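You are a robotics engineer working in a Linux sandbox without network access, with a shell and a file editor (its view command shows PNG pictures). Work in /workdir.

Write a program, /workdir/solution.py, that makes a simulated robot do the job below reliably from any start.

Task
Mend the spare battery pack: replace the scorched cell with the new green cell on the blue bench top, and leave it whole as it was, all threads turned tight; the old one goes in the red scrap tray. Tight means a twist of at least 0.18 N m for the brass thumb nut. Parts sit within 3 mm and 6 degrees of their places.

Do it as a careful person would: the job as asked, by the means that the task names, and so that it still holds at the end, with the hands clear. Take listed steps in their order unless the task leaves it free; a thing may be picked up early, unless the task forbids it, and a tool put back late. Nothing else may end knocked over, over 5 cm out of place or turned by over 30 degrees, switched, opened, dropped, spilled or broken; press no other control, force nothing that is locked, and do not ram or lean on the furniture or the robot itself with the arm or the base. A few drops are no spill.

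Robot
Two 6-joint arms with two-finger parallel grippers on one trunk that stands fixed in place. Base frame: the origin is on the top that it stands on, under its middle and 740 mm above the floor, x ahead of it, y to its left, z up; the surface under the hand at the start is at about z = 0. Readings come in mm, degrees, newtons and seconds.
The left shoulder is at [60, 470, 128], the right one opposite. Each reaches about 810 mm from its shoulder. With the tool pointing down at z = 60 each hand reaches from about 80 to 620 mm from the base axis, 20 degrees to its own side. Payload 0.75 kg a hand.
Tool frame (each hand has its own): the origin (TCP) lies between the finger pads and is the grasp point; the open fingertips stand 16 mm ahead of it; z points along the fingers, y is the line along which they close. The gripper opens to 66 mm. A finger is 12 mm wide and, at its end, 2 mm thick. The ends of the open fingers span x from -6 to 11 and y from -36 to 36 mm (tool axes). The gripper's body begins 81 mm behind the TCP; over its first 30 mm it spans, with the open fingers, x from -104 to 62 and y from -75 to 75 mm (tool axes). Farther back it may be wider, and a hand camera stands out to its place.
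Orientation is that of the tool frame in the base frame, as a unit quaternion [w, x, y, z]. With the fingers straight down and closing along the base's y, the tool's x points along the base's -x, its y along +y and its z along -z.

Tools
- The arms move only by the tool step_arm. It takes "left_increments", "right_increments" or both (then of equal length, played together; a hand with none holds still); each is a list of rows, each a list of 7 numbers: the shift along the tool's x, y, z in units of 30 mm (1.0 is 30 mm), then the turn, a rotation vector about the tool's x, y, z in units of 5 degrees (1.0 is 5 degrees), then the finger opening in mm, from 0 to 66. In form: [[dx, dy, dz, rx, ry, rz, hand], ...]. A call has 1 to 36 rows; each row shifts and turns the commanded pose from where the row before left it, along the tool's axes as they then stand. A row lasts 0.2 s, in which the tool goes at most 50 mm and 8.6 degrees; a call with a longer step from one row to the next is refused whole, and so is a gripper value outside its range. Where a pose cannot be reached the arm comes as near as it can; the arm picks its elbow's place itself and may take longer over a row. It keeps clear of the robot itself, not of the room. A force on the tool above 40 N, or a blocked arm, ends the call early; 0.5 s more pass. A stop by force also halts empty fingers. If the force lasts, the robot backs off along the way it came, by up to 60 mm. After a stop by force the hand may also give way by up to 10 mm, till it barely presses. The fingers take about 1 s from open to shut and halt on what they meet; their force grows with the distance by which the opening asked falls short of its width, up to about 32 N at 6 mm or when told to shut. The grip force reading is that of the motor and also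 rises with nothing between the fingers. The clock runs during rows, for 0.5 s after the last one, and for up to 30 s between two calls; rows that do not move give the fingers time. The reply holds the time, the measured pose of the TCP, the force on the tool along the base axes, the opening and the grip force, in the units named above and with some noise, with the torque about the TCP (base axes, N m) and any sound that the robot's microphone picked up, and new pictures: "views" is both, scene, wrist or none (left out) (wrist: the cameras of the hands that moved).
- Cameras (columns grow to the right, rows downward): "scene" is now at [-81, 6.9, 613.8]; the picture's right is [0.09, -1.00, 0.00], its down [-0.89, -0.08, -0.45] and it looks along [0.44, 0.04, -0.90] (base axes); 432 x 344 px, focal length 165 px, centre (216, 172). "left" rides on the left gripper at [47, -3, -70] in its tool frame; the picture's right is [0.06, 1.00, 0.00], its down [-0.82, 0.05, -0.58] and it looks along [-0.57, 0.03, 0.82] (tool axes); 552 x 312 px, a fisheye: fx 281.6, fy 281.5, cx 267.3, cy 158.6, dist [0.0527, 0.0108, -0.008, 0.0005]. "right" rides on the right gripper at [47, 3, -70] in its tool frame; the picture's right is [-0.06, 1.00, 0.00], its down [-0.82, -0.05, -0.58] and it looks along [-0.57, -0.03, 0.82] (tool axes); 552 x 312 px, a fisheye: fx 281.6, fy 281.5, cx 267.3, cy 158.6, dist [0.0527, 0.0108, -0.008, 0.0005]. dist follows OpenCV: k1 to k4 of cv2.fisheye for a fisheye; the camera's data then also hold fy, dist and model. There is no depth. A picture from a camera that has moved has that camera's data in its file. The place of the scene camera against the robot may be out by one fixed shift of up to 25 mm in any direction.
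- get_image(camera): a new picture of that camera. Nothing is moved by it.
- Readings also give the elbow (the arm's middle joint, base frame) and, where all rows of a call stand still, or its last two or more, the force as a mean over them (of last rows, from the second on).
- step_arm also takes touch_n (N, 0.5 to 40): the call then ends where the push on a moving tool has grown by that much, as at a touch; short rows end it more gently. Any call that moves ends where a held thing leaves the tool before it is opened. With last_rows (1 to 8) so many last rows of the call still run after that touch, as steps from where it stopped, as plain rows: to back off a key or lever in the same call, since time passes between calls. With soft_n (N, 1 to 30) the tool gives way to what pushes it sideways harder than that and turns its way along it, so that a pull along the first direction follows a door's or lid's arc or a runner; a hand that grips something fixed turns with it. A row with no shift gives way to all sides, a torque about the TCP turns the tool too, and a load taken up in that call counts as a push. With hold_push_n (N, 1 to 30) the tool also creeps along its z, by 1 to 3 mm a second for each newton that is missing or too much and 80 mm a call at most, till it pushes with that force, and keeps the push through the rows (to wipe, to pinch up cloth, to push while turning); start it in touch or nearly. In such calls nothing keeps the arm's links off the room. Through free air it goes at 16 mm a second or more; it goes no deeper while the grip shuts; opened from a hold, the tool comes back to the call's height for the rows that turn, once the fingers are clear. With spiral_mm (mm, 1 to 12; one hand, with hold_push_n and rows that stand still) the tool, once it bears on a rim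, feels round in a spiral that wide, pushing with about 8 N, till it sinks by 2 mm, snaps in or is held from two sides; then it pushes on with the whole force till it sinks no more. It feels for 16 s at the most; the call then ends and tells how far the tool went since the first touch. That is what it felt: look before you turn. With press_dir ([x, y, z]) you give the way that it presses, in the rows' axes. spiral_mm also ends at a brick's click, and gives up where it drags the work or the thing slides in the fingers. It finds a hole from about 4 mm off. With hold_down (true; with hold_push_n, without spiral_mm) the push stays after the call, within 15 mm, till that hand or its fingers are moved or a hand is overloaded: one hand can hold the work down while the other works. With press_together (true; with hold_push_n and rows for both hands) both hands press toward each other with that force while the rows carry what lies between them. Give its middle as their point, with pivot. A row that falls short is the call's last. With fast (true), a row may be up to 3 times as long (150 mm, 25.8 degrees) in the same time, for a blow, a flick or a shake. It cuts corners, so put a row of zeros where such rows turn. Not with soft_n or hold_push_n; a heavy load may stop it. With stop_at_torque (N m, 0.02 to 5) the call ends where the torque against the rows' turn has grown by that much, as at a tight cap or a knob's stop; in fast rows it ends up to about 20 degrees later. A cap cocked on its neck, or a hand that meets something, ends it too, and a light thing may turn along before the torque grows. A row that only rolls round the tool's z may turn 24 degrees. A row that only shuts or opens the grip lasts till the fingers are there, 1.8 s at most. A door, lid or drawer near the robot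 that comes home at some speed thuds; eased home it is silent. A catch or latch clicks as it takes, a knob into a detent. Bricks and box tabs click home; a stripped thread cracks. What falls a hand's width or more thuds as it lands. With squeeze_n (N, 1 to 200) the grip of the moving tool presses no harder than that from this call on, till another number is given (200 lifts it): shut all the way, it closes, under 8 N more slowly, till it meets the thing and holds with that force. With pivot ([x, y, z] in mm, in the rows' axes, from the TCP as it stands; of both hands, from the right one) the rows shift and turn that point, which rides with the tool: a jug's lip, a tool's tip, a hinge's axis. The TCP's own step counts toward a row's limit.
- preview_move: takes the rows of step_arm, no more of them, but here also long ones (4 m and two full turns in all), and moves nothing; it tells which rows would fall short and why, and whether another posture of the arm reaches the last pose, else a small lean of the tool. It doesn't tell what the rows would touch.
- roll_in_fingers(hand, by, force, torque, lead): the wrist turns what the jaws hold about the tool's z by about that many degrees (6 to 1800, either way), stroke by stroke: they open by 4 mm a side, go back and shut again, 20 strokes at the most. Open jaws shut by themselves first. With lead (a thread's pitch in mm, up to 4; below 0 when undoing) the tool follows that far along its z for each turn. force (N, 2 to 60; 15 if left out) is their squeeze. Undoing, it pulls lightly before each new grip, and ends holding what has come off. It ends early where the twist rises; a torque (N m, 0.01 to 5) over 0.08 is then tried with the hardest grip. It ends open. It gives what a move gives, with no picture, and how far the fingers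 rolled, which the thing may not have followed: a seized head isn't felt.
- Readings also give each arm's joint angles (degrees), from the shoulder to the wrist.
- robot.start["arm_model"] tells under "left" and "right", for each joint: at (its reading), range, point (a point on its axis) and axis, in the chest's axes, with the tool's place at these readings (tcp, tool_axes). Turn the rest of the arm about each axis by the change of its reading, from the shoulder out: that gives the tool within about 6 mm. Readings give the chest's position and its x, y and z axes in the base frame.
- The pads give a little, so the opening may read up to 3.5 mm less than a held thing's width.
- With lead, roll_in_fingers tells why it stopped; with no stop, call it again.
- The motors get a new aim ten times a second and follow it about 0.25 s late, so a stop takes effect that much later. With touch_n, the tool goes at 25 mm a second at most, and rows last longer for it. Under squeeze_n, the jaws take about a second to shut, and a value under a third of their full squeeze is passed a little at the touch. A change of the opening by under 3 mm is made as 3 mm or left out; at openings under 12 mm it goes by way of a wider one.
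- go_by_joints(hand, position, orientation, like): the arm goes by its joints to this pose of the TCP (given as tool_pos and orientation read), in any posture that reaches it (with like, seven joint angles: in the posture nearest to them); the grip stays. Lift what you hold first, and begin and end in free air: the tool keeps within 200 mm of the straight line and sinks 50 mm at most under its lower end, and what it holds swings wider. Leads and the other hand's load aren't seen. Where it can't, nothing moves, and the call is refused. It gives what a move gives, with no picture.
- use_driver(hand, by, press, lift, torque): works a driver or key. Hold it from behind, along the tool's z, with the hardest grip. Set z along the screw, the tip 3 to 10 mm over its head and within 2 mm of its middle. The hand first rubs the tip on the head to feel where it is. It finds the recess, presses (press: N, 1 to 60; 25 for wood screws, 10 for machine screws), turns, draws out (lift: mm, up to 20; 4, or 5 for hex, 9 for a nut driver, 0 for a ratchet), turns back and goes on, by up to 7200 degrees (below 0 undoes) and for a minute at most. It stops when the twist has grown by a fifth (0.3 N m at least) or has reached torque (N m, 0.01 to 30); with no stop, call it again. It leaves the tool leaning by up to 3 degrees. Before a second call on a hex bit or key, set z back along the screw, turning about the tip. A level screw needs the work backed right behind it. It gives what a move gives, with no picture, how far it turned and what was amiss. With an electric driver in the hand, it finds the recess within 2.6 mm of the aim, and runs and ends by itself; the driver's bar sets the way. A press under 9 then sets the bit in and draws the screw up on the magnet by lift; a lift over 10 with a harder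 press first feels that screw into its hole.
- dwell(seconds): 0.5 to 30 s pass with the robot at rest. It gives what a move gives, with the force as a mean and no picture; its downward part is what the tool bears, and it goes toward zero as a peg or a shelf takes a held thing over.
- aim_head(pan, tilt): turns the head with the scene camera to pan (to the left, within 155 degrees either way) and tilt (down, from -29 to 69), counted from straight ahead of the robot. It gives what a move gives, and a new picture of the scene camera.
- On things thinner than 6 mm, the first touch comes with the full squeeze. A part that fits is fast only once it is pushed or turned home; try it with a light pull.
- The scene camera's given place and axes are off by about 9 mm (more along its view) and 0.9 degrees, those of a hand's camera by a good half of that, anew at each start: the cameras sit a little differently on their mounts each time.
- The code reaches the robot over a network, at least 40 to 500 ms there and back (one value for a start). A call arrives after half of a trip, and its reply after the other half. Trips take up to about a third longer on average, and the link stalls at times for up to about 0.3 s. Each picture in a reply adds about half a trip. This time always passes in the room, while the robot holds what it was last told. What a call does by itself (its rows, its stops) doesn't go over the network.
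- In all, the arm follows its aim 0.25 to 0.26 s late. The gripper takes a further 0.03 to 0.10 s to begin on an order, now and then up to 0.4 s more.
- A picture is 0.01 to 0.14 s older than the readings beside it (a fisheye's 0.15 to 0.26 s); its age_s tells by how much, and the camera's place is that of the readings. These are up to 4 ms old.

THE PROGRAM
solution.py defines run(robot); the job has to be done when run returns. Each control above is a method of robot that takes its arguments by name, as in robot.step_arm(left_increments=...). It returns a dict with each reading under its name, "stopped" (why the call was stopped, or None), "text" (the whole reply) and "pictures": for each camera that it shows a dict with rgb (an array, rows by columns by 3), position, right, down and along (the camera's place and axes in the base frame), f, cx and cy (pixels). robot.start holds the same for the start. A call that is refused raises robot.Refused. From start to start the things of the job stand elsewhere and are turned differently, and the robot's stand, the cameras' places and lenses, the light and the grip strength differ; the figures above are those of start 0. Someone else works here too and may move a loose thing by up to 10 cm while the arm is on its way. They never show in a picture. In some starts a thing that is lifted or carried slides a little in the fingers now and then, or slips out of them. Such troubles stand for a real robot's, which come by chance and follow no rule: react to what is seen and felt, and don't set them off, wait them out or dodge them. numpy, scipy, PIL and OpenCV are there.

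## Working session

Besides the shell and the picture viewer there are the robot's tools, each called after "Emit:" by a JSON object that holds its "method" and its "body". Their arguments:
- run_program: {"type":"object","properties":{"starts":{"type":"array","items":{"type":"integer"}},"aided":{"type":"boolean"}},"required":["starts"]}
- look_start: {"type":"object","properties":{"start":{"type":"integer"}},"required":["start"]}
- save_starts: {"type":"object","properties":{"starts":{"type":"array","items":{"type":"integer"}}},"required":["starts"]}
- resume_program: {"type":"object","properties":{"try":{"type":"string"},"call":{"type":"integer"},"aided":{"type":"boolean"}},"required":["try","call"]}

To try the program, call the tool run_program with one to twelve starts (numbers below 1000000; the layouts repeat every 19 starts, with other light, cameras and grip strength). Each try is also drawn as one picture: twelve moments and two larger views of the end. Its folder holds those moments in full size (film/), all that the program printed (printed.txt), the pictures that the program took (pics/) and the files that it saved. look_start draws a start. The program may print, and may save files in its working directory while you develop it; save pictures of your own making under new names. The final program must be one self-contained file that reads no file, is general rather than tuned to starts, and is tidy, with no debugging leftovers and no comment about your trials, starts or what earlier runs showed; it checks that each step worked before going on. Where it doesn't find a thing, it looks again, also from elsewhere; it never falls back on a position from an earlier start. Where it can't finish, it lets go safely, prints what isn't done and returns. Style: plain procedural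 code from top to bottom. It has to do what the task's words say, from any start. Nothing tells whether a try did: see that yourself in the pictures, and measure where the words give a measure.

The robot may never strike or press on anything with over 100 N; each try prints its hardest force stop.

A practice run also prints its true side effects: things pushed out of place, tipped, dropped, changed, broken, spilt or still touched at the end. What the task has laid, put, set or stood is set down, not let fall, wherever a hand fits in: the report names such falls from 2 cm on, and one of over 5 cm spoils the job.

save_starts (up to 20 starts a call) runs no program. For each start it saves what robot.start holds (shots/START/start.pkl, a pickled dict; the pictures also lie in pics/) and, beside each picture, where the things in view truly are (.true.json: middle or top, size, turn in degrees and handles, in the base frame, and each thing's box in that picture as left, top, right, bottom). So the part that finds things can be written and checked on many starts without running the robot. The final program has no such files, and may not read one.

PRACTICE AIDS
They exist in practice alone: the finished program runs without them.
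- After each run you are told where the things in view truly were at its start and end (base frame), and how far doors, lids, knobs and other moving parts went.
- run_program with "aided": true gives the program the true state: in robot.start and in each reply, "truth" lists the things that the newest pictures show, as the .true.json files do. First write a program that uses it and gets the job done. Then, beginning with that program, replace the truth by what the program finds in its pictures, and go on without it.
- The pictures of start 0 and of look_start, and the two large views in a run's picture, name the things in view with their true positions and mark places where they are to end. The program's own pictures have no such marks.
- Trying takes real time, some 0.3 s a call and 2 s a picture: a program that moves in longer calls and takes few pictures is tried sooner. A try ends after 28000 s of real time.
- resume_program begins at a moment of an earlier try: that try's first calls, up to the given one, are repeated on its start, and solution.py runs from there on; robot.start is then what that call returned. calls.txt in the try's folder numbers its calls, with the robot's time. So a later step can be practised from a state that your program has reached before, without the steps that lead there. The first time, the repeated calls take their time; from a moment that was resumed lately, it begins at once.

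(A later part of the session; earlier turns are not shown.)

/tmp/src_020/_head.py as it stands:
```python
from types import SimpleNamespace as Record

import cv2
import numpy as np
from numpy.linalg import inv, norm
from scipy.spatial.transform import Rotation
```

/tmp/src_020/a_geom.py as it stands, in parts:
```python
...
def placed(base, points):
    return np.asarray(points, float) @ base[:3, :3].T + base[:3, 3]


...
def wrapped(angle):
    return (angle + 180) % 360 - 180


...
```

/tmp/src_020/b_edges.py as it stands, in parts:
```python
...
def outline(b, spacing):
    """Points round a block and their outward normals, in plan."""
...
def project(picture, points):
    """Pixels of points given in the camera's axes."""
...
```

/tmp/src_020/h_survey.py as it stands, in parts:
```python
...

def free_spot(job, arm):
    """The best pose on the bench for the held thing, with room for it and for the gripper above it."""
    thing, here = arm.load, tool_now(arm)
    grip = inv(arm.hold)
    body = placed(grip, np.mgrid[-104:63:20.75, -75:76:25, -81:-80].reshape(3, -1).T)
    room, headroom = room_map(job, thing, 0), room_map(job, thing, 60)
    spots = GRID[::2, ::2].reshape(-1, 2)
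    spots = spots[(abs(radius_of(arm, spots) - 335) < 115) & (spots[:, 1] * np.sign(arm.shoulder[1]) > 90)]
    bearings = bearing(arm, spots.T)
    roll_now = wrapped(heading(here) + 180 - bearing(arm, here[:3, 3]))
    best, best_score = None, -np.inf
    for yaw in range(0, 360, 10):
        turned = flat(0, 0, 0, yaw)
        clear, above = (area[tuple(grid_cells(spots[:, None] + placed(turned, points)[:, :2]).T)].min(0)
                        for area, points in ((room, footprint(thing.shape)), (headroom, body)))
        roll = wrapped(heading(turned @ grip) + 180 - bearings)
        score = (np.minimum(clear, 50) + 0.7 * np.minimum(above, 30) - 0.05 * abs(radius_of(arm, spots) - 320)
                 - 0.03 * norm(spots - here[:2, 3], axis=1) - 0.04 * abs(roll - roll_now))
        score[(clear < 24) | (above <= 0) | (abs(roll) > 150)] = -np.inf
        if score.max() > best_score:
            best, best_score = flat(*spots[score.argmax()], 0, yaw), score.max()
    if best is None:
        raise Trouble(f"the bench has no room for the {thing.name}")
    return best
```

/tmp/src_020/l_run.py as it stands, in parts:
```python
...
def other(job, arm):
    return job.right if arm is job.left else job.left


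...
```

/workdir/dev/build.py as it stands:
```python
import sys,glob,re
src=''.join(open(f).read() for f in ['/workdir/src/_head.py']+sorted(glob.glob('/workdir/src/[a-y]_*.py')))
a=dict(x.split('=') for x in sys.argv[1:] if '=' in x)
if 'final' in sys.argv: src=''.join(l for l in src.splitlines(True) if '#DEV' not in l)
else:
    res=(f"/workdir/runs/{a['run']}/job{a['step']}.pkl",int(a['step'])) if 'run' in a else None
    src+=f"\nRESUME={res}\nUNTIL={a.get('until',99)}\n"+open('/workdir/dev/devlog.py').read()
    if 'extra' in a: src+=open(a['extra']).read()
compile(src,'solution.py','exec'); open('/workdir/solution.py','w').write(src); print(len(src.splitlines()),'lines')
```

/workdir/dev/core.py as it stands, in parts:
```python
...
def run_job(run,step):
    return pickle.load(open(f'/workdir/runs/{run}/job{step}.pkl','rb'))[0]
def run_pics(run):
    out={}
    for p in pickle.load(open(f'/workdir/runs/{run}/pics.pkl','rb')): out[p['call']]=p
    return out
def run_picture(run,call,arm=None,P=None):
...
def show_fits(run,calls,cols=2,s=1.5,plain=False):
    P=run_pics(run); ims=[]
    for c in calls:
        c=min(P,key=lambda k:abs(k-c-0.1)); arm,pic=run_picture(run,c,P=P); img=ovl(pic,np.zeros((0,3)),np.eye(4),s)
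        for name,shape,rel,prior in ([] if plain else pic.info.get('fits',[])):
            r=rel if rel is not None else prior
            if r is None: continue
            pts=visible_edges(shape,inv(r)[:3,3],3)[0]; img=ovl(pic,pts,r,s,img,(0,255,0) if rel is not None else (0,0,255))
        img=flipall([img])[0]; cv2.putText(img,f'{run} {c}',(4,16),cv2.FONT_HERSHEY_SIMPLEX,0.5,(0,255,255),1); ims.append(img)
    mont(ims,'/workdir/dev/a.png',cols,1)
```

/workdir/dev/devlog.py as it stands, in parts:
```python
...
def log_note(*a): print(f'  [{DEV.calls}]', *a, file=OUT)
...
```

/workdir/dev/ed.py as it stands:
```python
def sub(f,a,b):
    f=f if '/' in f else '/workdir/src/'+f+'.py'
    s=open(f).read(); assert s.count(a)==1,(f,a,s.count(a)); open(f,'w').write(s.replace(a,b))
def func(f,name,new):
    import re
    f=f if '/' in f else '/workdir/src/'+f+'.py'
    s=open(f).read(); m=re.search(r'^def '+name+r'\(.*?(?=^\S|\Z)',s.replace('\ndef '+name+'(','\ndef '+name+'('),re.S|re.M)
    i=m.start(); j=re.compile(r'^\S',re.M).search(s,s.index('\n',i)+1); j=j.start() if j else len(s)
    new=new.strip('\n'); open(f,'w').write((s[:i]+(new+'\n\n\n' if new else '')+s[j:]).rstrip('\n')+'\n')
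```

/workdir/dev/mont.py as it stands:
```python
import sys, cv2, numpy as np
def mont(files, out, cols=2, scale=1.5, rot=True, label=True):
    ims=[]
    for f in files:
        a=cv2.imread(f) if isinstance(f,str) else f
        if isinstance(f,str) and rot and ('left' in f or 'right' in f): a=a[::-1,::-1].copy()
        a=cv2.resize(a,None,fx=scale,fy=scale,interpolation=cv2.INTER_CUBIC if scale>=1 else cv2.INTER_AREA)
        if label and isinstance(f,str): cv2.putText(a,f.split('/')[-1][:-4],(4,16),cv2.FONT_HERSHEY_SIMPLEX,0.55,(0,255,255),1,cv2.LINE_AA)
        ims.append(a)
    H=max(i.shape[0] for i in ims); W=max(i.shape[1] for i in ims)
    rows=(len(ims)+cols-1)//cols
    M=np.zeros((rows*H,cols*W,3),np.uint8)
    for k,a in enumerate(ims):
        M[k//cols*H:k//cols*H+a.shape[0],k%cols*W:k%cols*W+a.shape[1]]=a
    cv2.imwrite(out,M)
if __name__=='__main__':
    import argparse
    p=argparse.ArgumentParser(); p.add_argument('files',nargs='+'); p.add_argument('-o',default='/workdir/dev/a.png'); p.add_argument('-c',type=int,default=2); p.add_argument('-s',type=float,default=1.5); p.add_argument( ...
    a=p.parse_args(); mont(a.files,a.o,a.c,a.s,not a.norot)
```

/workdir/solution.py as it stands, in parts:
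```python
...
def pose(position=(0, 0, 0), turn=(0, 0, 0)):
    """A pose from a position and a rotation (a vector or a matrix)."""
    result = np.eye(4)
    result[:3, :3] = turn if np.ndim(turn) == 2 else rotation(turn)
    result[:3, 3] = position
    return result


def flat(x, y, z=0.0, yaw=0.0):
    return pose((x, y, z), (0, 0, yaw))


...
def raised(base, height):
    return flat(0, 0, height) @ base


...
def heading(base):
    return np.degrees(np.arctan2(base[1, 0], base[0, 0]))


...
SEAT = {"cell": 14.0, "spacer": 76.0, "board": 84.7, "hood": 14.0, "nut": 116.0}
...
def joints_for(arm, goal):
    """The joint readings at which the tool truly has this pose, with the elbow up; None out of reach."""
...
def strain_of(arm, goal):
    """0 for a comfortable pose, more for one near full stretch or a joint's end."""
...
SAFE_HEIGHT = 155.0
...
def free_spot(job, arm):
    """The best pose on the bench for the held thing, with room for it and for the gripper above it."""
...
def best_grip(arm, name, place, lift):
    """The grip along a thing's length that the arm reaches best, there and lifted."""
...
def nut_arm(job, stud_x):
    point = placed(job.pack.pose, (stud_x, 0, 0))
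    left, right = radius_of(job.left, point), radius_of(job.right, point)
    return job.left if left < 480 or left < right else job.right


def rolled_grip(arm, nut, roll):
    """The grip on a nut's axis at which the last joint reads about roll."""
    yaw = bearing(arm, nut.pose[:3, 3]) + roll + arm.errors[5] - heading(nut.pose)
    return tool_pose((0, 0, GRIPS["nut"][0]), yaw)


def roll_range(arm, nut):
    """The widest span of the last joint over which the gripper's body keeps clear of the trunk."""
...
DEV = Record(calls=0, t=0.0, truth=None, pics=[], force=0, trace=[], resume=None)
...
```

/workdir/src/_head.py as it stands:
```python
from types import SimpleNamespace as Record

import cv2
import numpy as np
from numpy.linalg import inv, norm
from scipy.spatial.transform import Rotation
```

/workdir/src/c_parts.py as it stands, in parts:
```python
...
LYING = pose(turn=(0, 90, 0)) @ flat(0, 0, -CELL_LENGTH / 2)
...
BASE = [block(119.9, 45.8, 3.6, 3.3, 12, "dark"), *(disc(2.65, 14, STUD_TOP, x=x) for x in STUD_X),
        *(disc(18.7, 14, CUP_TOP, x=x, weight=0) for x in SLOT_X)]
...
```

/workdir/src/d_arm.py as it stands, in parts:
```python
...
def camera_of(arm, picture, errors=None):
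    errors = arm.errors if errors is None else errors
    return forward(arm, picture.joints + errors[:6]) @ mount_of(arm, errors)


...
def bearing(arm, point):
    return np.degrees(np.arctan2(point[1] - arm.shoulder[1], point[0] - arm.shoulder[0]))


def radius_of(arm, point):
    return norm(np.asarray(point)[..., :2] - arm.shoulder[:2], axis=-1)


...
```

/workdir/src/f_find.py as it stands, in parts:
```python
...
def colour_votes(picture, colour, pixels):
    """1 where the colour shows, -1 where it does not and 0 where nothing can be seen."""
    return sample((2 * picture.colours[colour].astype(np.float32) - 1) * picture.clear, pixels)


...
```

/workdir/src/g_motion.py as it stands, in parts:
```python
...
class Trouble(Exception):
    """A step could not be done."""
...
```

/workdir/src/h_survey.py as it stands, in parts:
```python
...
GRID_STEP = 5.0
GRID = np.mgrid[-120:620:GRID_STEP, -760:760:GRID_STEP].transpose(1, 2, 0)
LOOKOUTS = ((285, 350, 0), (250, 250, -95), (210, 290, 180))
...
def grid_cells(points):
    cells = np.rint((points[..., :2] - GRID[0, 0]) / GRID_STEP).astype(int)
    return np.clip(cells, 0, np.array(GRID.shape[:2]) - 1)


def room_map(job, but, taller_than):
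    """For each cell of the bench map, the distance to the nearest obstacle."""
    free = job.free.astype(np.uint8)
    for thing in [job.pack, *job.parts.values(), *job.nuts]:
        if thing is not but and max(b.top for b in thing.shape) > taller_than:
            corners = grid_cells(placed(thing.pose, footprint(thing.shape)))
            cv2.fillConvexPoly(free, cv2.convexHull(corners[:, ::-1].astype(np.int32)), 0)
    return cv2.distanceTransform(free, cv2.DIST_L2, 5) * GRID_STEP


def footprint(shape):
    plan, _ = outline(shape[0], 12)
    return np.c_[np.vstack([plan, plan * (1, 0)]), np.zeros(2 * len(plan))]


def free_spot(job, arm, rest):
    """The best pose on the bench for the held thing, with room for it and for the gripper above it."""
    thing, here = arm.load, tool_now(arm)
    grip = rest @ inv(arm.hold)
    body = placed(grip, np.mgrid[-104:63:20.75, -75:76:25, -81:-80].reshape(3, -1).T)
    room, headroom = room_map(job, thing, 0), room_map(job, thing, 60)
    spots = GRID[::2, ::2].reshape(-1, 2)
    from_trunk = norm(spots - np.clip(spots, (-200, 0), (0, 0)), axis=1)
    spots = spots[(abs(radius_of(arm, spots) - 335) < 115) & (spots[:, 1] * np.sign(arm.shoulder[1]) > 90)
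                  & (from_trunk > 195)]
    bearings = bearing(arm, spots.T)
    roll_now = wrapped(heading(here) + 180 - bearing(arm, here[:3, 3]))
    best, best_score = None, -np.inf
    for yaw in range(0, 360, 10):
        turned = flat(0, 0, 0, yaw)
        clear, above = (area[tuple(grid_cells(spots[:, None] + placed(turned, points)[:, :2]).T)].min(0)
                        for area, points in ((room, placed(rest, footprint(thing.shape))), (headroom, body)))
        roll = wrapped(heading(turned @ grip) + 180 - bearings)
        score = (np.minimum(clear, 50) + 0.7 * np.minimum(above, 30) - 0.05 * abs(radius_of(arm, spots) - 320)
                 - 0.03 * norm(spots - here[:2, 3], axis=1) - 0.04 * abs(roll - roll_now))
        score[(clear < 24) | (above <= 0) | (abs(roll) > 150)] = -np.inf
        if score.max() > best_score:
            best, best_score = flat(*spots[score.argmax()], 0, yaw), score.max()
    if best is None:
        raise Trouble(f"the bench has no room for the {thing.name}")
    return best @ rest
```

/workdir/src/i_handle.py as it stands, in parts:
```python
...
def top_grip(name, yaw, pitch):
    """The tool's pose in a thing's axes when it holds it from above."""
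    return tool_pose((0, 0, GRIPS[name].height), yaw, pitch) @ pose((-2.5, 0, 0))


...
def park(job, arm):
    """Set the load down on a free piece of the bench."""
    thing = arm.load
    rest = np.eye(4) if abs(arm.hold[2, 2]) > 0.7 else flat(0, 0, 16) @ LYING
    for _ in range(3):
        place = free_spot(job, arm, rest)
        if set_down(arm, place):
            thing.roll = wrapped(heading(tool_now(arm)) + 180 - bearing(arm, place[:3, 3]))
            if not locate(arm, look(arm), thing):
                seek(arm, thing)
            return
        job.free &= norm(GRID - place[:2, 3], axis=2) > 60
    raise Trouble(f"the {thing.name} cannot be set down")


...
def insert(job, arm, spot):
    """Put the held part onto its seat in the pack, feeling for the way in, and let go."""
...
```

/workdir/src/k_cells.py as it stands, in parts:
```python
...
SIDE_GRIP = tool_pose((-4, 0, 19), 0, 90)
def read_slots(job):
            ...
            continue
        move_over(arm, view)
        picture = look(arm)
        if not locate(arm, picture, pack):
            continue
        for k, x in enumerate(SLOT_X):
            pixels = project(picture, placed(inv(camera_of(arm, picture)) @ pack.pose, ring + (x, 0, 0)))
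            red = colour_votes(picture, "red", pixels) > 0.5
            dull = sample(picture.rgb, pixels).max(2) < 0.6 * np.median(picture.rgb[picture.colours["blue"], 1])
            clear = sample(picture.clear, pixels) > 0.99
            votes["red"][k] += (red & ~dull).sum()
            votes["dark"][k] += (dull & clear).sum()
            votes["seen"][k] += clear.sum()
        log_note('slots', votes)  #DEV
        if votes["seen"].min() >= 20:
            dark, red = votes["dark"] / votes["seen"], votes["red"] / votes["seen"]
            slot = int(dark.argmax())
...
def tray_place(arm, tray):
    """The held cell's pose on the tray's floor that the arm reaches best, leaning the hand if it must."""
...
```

```bash
cd /workdir && sed -i 's/< 0.6 \* np.median(picture.rgb/< 0.55 * np.median(picture.rgb/' src/k_cells.py && cat > dev/lint.py <<'E'
import ast,builtins,sys,symtable
src=open('/workdir/solution.py').read()
top=symtable.symtable(src,'s','exec'); G={s.get_name() for s in top.get_symbols() if s.is_assigned() or s.is_imported() or s.is_namespace()}|set(dir(builtins))
used=set()
def walk(t):
    for s in t.get_symbols():
        if s.is_global() and s.is_referenced() or t is top and s.is_referenced():
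            used.add(s.get_name())
            if s.get_name() not in G: print('undefined',s.get_name(),'in',t.get_name())
        if t is not top and s.is_local() and s.is_assigned() and not s.is_referenced() and not s.is_parameter() and s.get_name()!='_' and not any(s.get_name() in c.get_identifiers() for c in t.get_children()): print('unused local',s.get_name(),'in',t.get_name())
    for c in t.get_children(): walk(c)
walk(top)
print('unused',sorted(G-set(dir(builtins))-used))
print('long lines',[i+1 for i,l in enumerate(src.splitlines()) if len(l)>120 and '#DEV' not in l][:20])
E
python3 dev/build.py final && python3 dev/lint.py; python3 dev/build.py; cat > dev/t35.py <<'E'
exec(open('/workdir/dev/core.py').read())
for d in sorted(glob.glob('/workdir/runs/020_start*')):
    run=d.split('/')[-1]; job=run_job(run,1); out=[]
    for thing in [*job.nuts,*(job.parts[n] for n in('hood','board','spacer'))]:
        if thing.name=='nut':
            arm=nut_arm(job,thing.stud_x); lo,hi=roll_range(arm,thing); grip=rolled_grip(arm,thing,np.clip(0,lo,hi))
        else:
            arm=job.left; grip=best_grip(arm,thing.name,thing.pose,SAFE_HEIGHT-SEAT[thing.name])
        arm.joints=joints_for(arm,raised(thing.pose@grip,30)); arm.load=thing; arm.hold=inv(grip)
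        try: thing.pose=free_spot(job,arm,np.eye(4)); out.append('%s %s(%d %d %d)'%(thing.name,arm.name[0],*thing.pose[:2,3],heading(thing.pose)))
        except Trouble as e: out.append(str(e))
    tr=[t for p in run_pics(run).values() for t in p['truth'] or [] if t['name']=='red scrap tray'][0]
    job.right.hold=inv(SIDE_GRIP); pl=tray_place(job.right,Record(pose=flat(*tr['centre'][:2],0,tr['yaw']+90))); g=pl@SIDE_GRIP
    print(run[4:],*out,'tray',g[:3,3].round(),g[:3,2],strain_of(job.right,g),strain_of(job.right,raised(g,SAFE_HEIGHT)))
E
python3 dev/t35.py
```

```text
1547 lines
unused local along in visible_edges
unused local brightness in calibrate_mount
unused local score in search
unused local loose in locate_load
unused ['run']
long lines []
1622 lines
start0 nut r(120 -200 90) nut l(230 280 130) hood l(30 210 90) board l(280 700 -109) spacer l(320 130 100) tray [ 326. -213.   24.] [ 0.  0. -1.] 0.0 0.0
start1 nut l(40 200 29) nut l(360 370 70) hood l(340 510 140) board l(480 340 40) spacer l(260 720 160) tray [ 326. -213.   24.] [ 0.  0. -1.] 0.0 0.0
start10 nut l(-20 200 29) nut l(300 370 80) hood l(-120 210 70) board l(290 100 70) spacer l(410 340 29) tray [ 182. -269.   24.] [ 0.  0. -1.] 0.0 0.0
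start11 nut l(80 180 0) nut l(350 340 59) hood l(230 310 70) board l(410 410 119) spacer l(300 680 140) tray [ 326. -213.   24.] [ 0.  0. -1.] 0.0 0.0
start12 nut l(-120 210 0) nut l(210 180 40) hood l(360 370 170) board l(-120 310 0) spacer l(120 750 -109) tray [ 132. -219.   24.] [ 0.  0. -1.] 0.0 0.0
start2 nut l(310 280 40) nut l(350 350 40) hood l(280 420 59) board l(290 640 0) spacer l(380 250 -120) tray [384.  25.  29.] [ 0.35  0.31 -0.88] 0.0 0.0
start3 nut l(-20 200 -120) nut l(-100 200 -130) hood l(-120 300 180) board l(270 580 90) the bench has no room for the spacer tray [ 232. -219.   24.] [ 0.  0. -1.] 0.0 0.0
start5 nut l(20 200 40) nut l(330 300 90) hood l(-110 200 50) board l(420 290 100) spacer l(260 370 70) tray [ 144. -235.   24.] [ 0.  0. -1.] 0.0 0.0
start6 nut l(40 200 29) nut l(-100 210 -19) hood l(270 550 100) board l(-90 300 -10) the bench has no room for the spacer tray [ 232. -219.   24.] [ 0.  0. -1.] 0.0 0.0
start7 nut l(0 200 20) nut l(400 340 90) hood l(-120 200 -50) board l(280 430 110) the bench has no room for the spacer tray [ 182. -269.   24.] [ 0.  0. -1.] 0.0 0.0
start8 nut l(-70 200 -90) nut l(270 300 10) hood l(-120 290 -170) board l(300 440 -50) spacer l(250 720 70) tray [ 232. -219.   24.] [ 0.  0. -1.] 0.0 0.0
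start9 nut l(-70 200 -120) nut l(-120 270 -130) hood l(230 310 -90) board l(-120 340 180) the bench has no room for the spacer tray [ 132. -219.   24.] [ 0.  0. -1.] 0.0 0.0
```

```bash
cd /workdir && cat > dev/t36.py <<'E'
exec(open('/workdir/dev/core.py').read())
ims=[]
def px(p): return ((760-p[...,1])*0.45).astype(int),((620-p[...,0])*0.45).astype(int)
for run in sys.argv[1:]:
    job=run_job(run,1); img=np.full((420,690,3),60,np.uint8)
    if job.free.shape!=GRID.shape[:2]:
        job.free=np.zeros(GRID.shape[:2],bool); P=run_pics(run); end=pickle.load(open(f'/workdir/runs/{run}/job1.pkl','rb'))[1]
        for c in P:
            if c<=end:
                arm=getattr(job,P[c]['name']); P[c]['errors']=arm.errors.copy(); arm,picture=run_picture(run,c,arm=arm,P=P)
                points = placed(inv(camera_of(arm, picture)), np.dstack([GRID, np.zeros(GRID.shape[:2])]))
                job.free |= (colour_votes(picture, "blue", project(picture, points)) > 0.9) & (norm(points, axis=2) < 700)
    u,v=px(GRID[job.free])
    for a in range(3):
        for b in range(3): img[np.clip(v+a,0,419),np.clip(u+b,0,689)]=(200,150,100)
    cv2.circle(img,tuple(int(k) for k in px(np.array([60,470.]))),int(220*.45),(0,0,0)); cv2.circle(img,tuple(int(k) for k in px(np.array([60,470.]))),int(450*.45),(0,0,0))
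    cv2.circle(img,tuple(int(k) for k in px(np.array([0,0.]))),int(195*.45),(0,0,0))
    cv2.polylines(img,[np.stack(px(placed(job.pack.pose,np.c_[outline(BASE[0],12)[0],np.zeros(len(outline(BASE[0],12)[0]))])),1)],True,(0,0,0))
    for thing in [*job.nuts,*(job.parts[n] for n in('hood','board','spacer'))]:
        if thing.name=='nut':
            arm=nut_arm(job,thing.stud_x); lo,hi=roll_range(arm,thing); grip=rolled_grip(arm,thing,np.clip(0,lo,hi))
        else:
            arm=job.left; grip=best_grip(arm,thing.name,thing.pose,SAFE_HEIGHT-SEAT[thing.name])
        arm.joints=joints_for(arm,raised(thing.pose@grip,30)); arm.load=thing; arm.hold=inv(grip)
        try:
            thing.pose=free_spot(job,arm,np.eye(4)); o=outline(thing.shape[0],12)[0]
            cv2.polylines(img,[np.stack(px(placed(thing.pose,np.c_[o,np.zeros(len(o))])),1)],True,{'nut':(0,255,255),'hood':(255,255,255),'board':(0,255,0),'spacer':(0,200,255)}[thing.name],2)
        except Trouble as e: print(run,e)
    cv2.putText(img,run,(4,16),cv2.FONT_HERSHEY_SIMPLEX,0.5,(0,255,255),1); ims.append(img[:,:430])
mont(ims,'/workdir/dev/a.png',3,1)
E
python3 dev/t36.py 020_start{3,6,7,9,12,10}; python3 -c "
import pickle; s=pickle.load(open('/workdir/shots/0/start.pkl','rb')); print(s['arm_model']['left']['range'])"
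```

```text
020_start3 the bench has no room for the spacer
020_start6 the bench has no room for the spacer
020_start7 the bench has no room for the spacer
020_start9 the bench has no room for the spacer
[[-175.0, 175.0], [-104.0, 70.0], [0.0, 0.0], [2.0, 178.0], [-175.0, 175.0], [-105.0, 126.0], [-175.0, 175.0]]
```

View /workdir/dev/a.png

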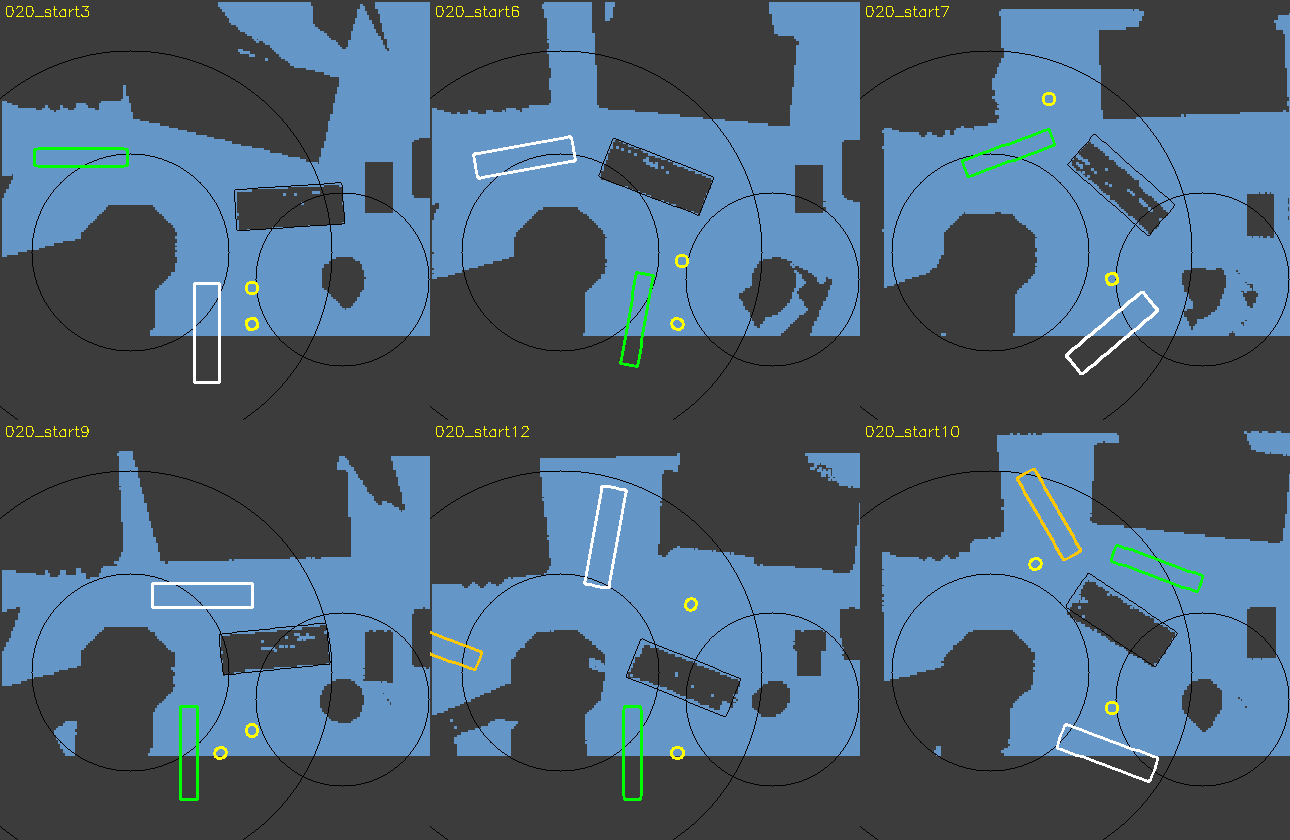

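```bash
cd /workdir && python3 - <<'E'
import sys; sys.path.insert(0,'/workdir/dev')
from ed import *
sub('h_survey','np.mgrid[-120:620:GRID_STEP, -760:760:GRID_STEP]','np.mgrid[-350:650:GRID_STEP, -1000:1000:GRID_STEP]')
sub('h_survey','''    free = job.free.astype(np.uint8)
''','''    free = np.pad(job.free[1:-1, 1:-1], 1).astype(np.uint8)
''')
sub('/workdir/dev/t36.py','760-p','1000-p'); sub('/workdir/dev/t36.py','img[:,:430]','img[:,:530]');sub('/workdir/dev/t36.py','(420,690,3)','(450,690,3)');sub('/workdir/dev/t36.py','0,419','0,449')
E
python3 dev/t36.py 020_start{3,6,7,9,12,10}
```

```text
020_start3 the bench has no room for the board
020_start3 the bench has no room for the spacer
020_start6 the bench has no room for the board
020_start6 the bench has no room for the spacer
020_start7 the bench has no room for the spacer
020_start9 the bench has no room for the spacer
```

View /workdir/dev/a.png

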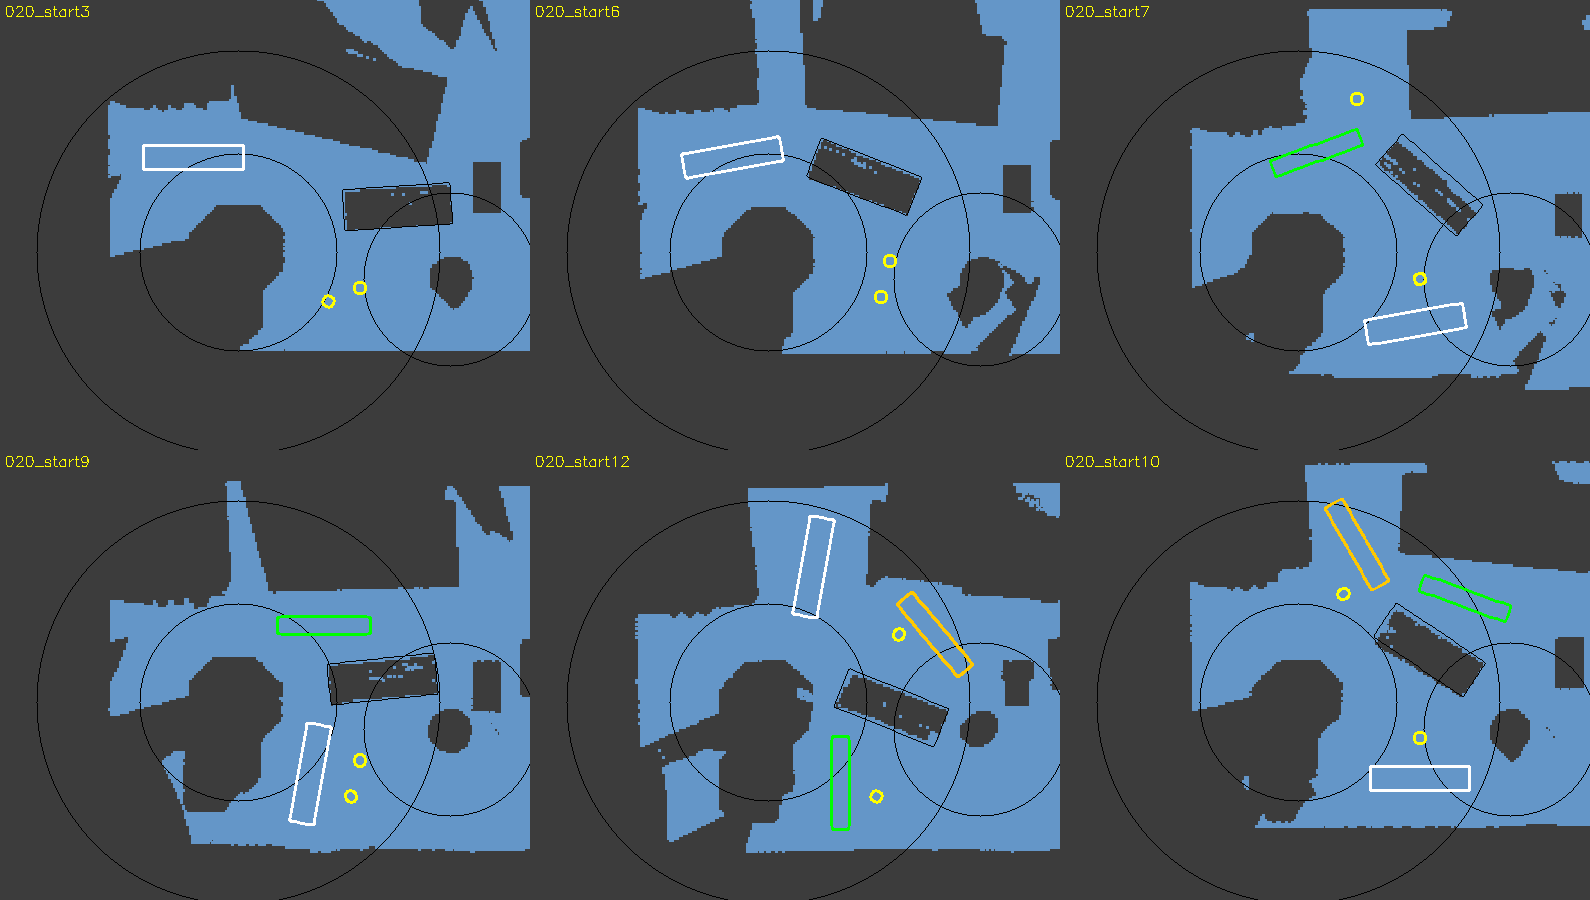

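```bash
cd /workdir && python3 - <<'E'
import sys; sys.path.insert(0,'/workdir/dev')
from ed import *
func('h_survey','room_map','''
def footprint(shape, place):
    plan, _ = outline(shape[0], 28)
    corners = np.vstack([np.c_[plan, np.full(len(plan), z)] for z in (shape[0].bottom, shape[0].top)])
    return np.unique(placed(place, corners)[:, :2].round(), axis=0)


def room_map(job, standing):
    """For each cell of the bench map, the distance to its edge or to one of these (thing, pose) pairs."""
    free = np.pad(job.free[1:-1, 1:-1], 1).astype(np.uint8)
    for thing, place in standing:
        corners = grid_cells(footprint(thing.shape, place))
        cv2.fillConvexPoly(free, cv2.convexHull(corners[:, ::-1].astype(np.int32)), 0)
    return cv2.distanceTransform(free, cv2.DIST_L2, 5) * GRID_STEP
''')
s=open('/workdir/src/h_survey.py').read()
i=s.index('def footprint(shape):')
open('/workdir/src/h_survey.py','w').write(s[:i]+'''def best_spot(job, arm, thing, standing, pull):
    """A score and the best pose on the bench for a thing and the gripper over it, drawn a little one way."""
    hold = arm.hold if thing is arm.load else inv(top_grip(thing.name, 0, 10))
    rest = np.eye(4) if abs(hold[2, 2]) > 0.7 else raised(LYING, 16)
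    grip, foot = rest @ inv(hold), footprint(thing.shape, rest)
    body = placed(grip, np.mgrid[-104:63:41.5, -75:76:37.5, -81:-80].reshape(3, -1).T)[:, :2]
    tall = [(other, place) for other, place in standing
            if max(b.top for b in other.shape) > grip[2, 3] + 50 and (thing.name, other.name) != ("nut", "hood")]
    room, headroom = room_map(job, standing), room_map(job, tall)
    spots = GRID[::2, ::2][room[::2, ::2] > 35]
    from_trunk = norm(spots - np.clip(spots, (-200, 0), (0, 0)), axis=1)
    spots = spots[(abs(radius_of(arm, spots) - 330) < 125) & (from_trunk > 195)
                  & (spots[:, 1] * np.sign(arm.shoulder[1]) > 90)]
    bearings, awkward = bearing(arm, spots.T), 0.04 * abs(radius_of(arm, spots) - 320)
    best = (-np.inf, -np.inf, None)
    for yaw in range(0, 360, 15) if len(spots) else ():
        turned = flat(0, 0, 0, yaw)
        clear, above = (area[tuple(grid_cells(spots[:, None] + points @ turned[:2, :2].T).T)].min(0)
                        for area, points in ((room, foot), (headroom, body)))
        roll = abs(wrapped(heading(turned @ grip) + 180 - bearings))
        score = np.minimum(clear, 45) + np.minimum(above, 25) - awkward - 0.04 * roll
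        score[(clear < 24) | (above < 8) | (roll > 150)] = -np.inf
        k = (score + spots @ pull).argmax()
        if score[k] + spots[k] @ pull > best[0]:
            best = (score[k] + spots[k] @ pull, score[k], flat(*spots[k], 0, yaw) @ rest)
    return best[1:]


def free_spot(job, arm):
    """A pose on the bench for the held thing that leaves room for the parts still to come off."""
    things = [thing for thing in [*job.parts.values(), *job.nuts] if thing is not arm.load]
    waiting = [part for part in job.parts.values() if part.spot is not None and arm is job.left]
    queue = sorted([arm.load, *waiting], key=lambda thing: -thing.shape[0].half.prod())
    best, best_score, chance = None, -np.inf, np.random.default_rng(0)
    for attempt in range(40):
        standing = [(thing, thing.pose) for thing in [job.pack, *things] if thing.spot is None]
        worst = np.inf
        for thing in queue:
            score, place = best_spot(job, arm, thing, standing, chance.normal(0, 0.1, 2) * (attempt > 0))
            worst = min(worst, score)
            if worst <= best_score:
                break
            standing.append((thing, place))
        else:
            best, best_score = next(place for thing, place in standing if thing is arm.load), worst
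        if best_score > 58:
            break
    if best is None:
        raise Trouble(f"the bench has no room for the {arm.load.name}")
    log_note('spot', arm.load.name, best[:2, 3], heading(best), best_score, attempt)  #DEV
    return best
''')
sub('i_handle','''    rest = np.eye(4) if abs(arm.hold[2, 2]) > 0.7 else flat(0, 0, 16) @ LYING
''','')
sub('i_handle','free_spot(job, arm, rest)','free_spot(job, arm)')
sub('/workdir/dev/t36.py','thing.pose=free_spot(job,arm,np.eye(4));','thing.spot=None; t0=time.time(); thing.pose=free_spot(job,arm); print("%.1fs"%(time.time()-t0),end=" ");')
sub('/workdir/dev/t36.py','ims=[]','ims=[]; log_note=lambda *a: print(a[1],"%.0f/%d"%a[4:],end=" ")')
sub('/workdir/dev/t36.py','    cv2.putText','    print(run); cv2.putText')
E
python3 dev/t36.py 020_start{3,6,7,9,12,10,0,1,2}
```

```text
nut 51/39 5.7s nut 51/39 5.4s hood 51/39 4.4s board 51/39 2.6s spacer 48/39 1.3s 020_start3
nut 62/5 1.2s nut 62/5 1.5s hood 62/1 0.3s board 67/0 0.1s spacer 67/0 0.1s 020_start6
nut 59/1 0.6s nut 61/3 1.2s hood 65/0 0.2s board 59/0 0.1s spacer 67/0 0.0s 020_start7
020_start9 the bench has no room for the nut
020_start9 the bench has no room for the nut
020_start9 the bench has no room for the hood
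board 66/1 0.2s spacer 68/0 0.1s 020_start9
nut 66/0 0.3s nut 65/0 0.4s hood 68/0 0.3s board 68/0 0.2s spacer 70/0 0.1s 020_start12
nut 60/8 2.2s nut 58/22 4.4s hood 64/1 0.3s board 64/0 0.1s spacer 69/0 0.0s 020_start10
nut 70/0 0.1s nut 63/0 0.2s hood 63/0 0.2s board 63/0 0.1s spacer 66/0 0.1s 020_start0
nut 68/0 0.3s nut 65/0 0.3s hood 68/0 0.2s board 68/0 0.1s spacer 68/0 0.1s 020_start1
nut 59/4 1.4s nut 66/1 0.6s hood 68/0 0.3s board 68/0 0.1s spacer 68/0 0.0s 020_start2
```

View /workdir/dev/a.png

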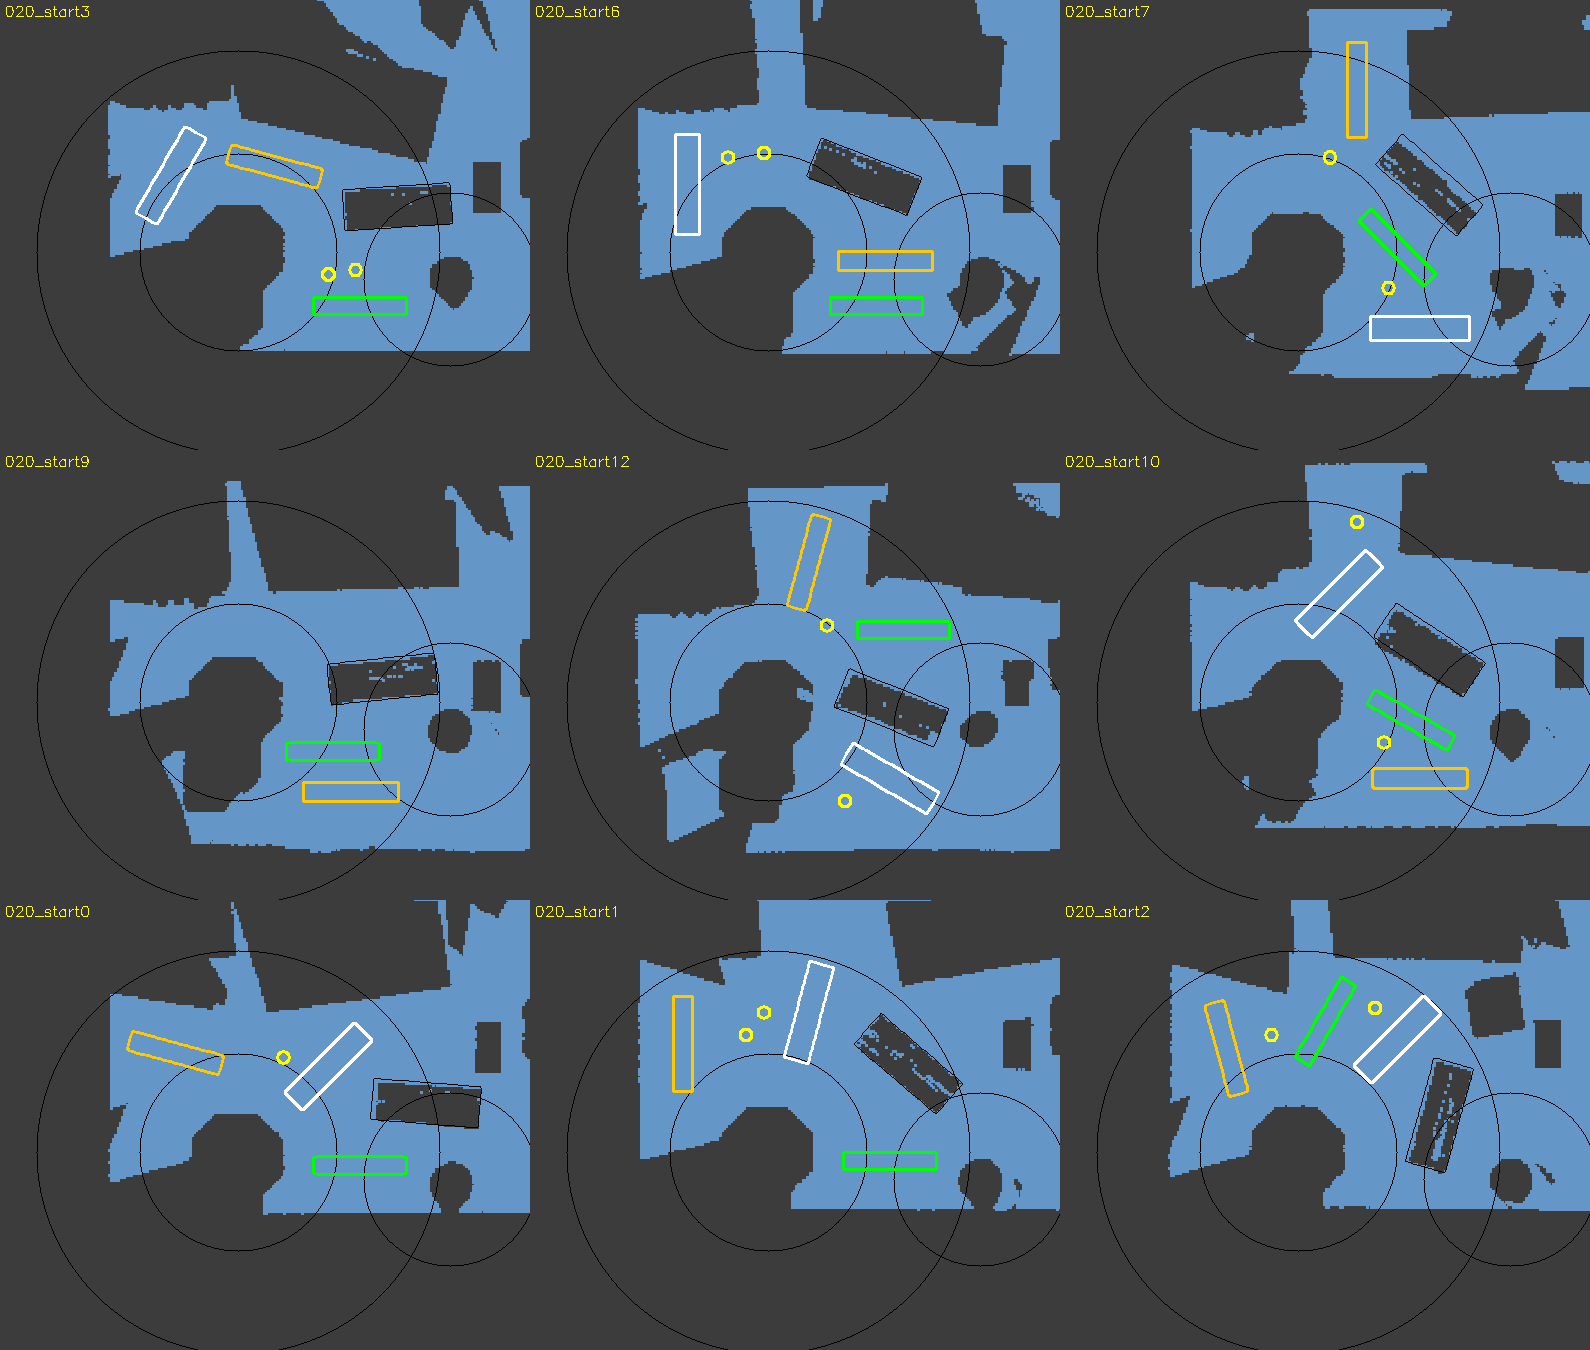

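```bash
cd /workdir && python3 - <<'E'
import sys; sys.path.insert(0,'/workdir/dev')
from ed import *
sub('h_survey','''-81:-80].reshape(3, -1).T)[:, :2]
''','''-81:-80].reshape(3, -1).T)[:, :2]
    body *= 0.6 if thing.name == "hood" else 0.9
''')
E
python3 dev/t36.py 020_start{3,6,7,9,12,10} && python3 dev/build.py
```

```text
nut 62/27 5.6s nut 57/39 6.9s hood 60/13 2.1s board 63/0 0.1s spacer 63/0 0.0s 020_start3
nut 64/0 0.2s nut 61/0 0.2s hood 65/0 0.2s board 65/0 0.1s spacer 66/0 0.1s 020_start6
nut 65/0 0.3s nut 65/18 3.5s hood 66/1 0.5s board 67/0 0.1s spacer 69/0 0.0s 020_start7
nut 59/1 0.3s nut 51/39 5.2s hood 60/6 0.7s board 68/1 0.2s spacer 67/0 0.0s 020_start9
nut 67/0 0.3s nut 65/0 0.3s hood 69/0 0.2s board 69/0 0.1s spacer 70/0 0.1s 020_start12
nut 65/0 0.2s nut 56/39 7.1s hood 67/1 0.4s board 67/0 0.1s spacer 69/0 0.0s 020_start10
1647 lines
```

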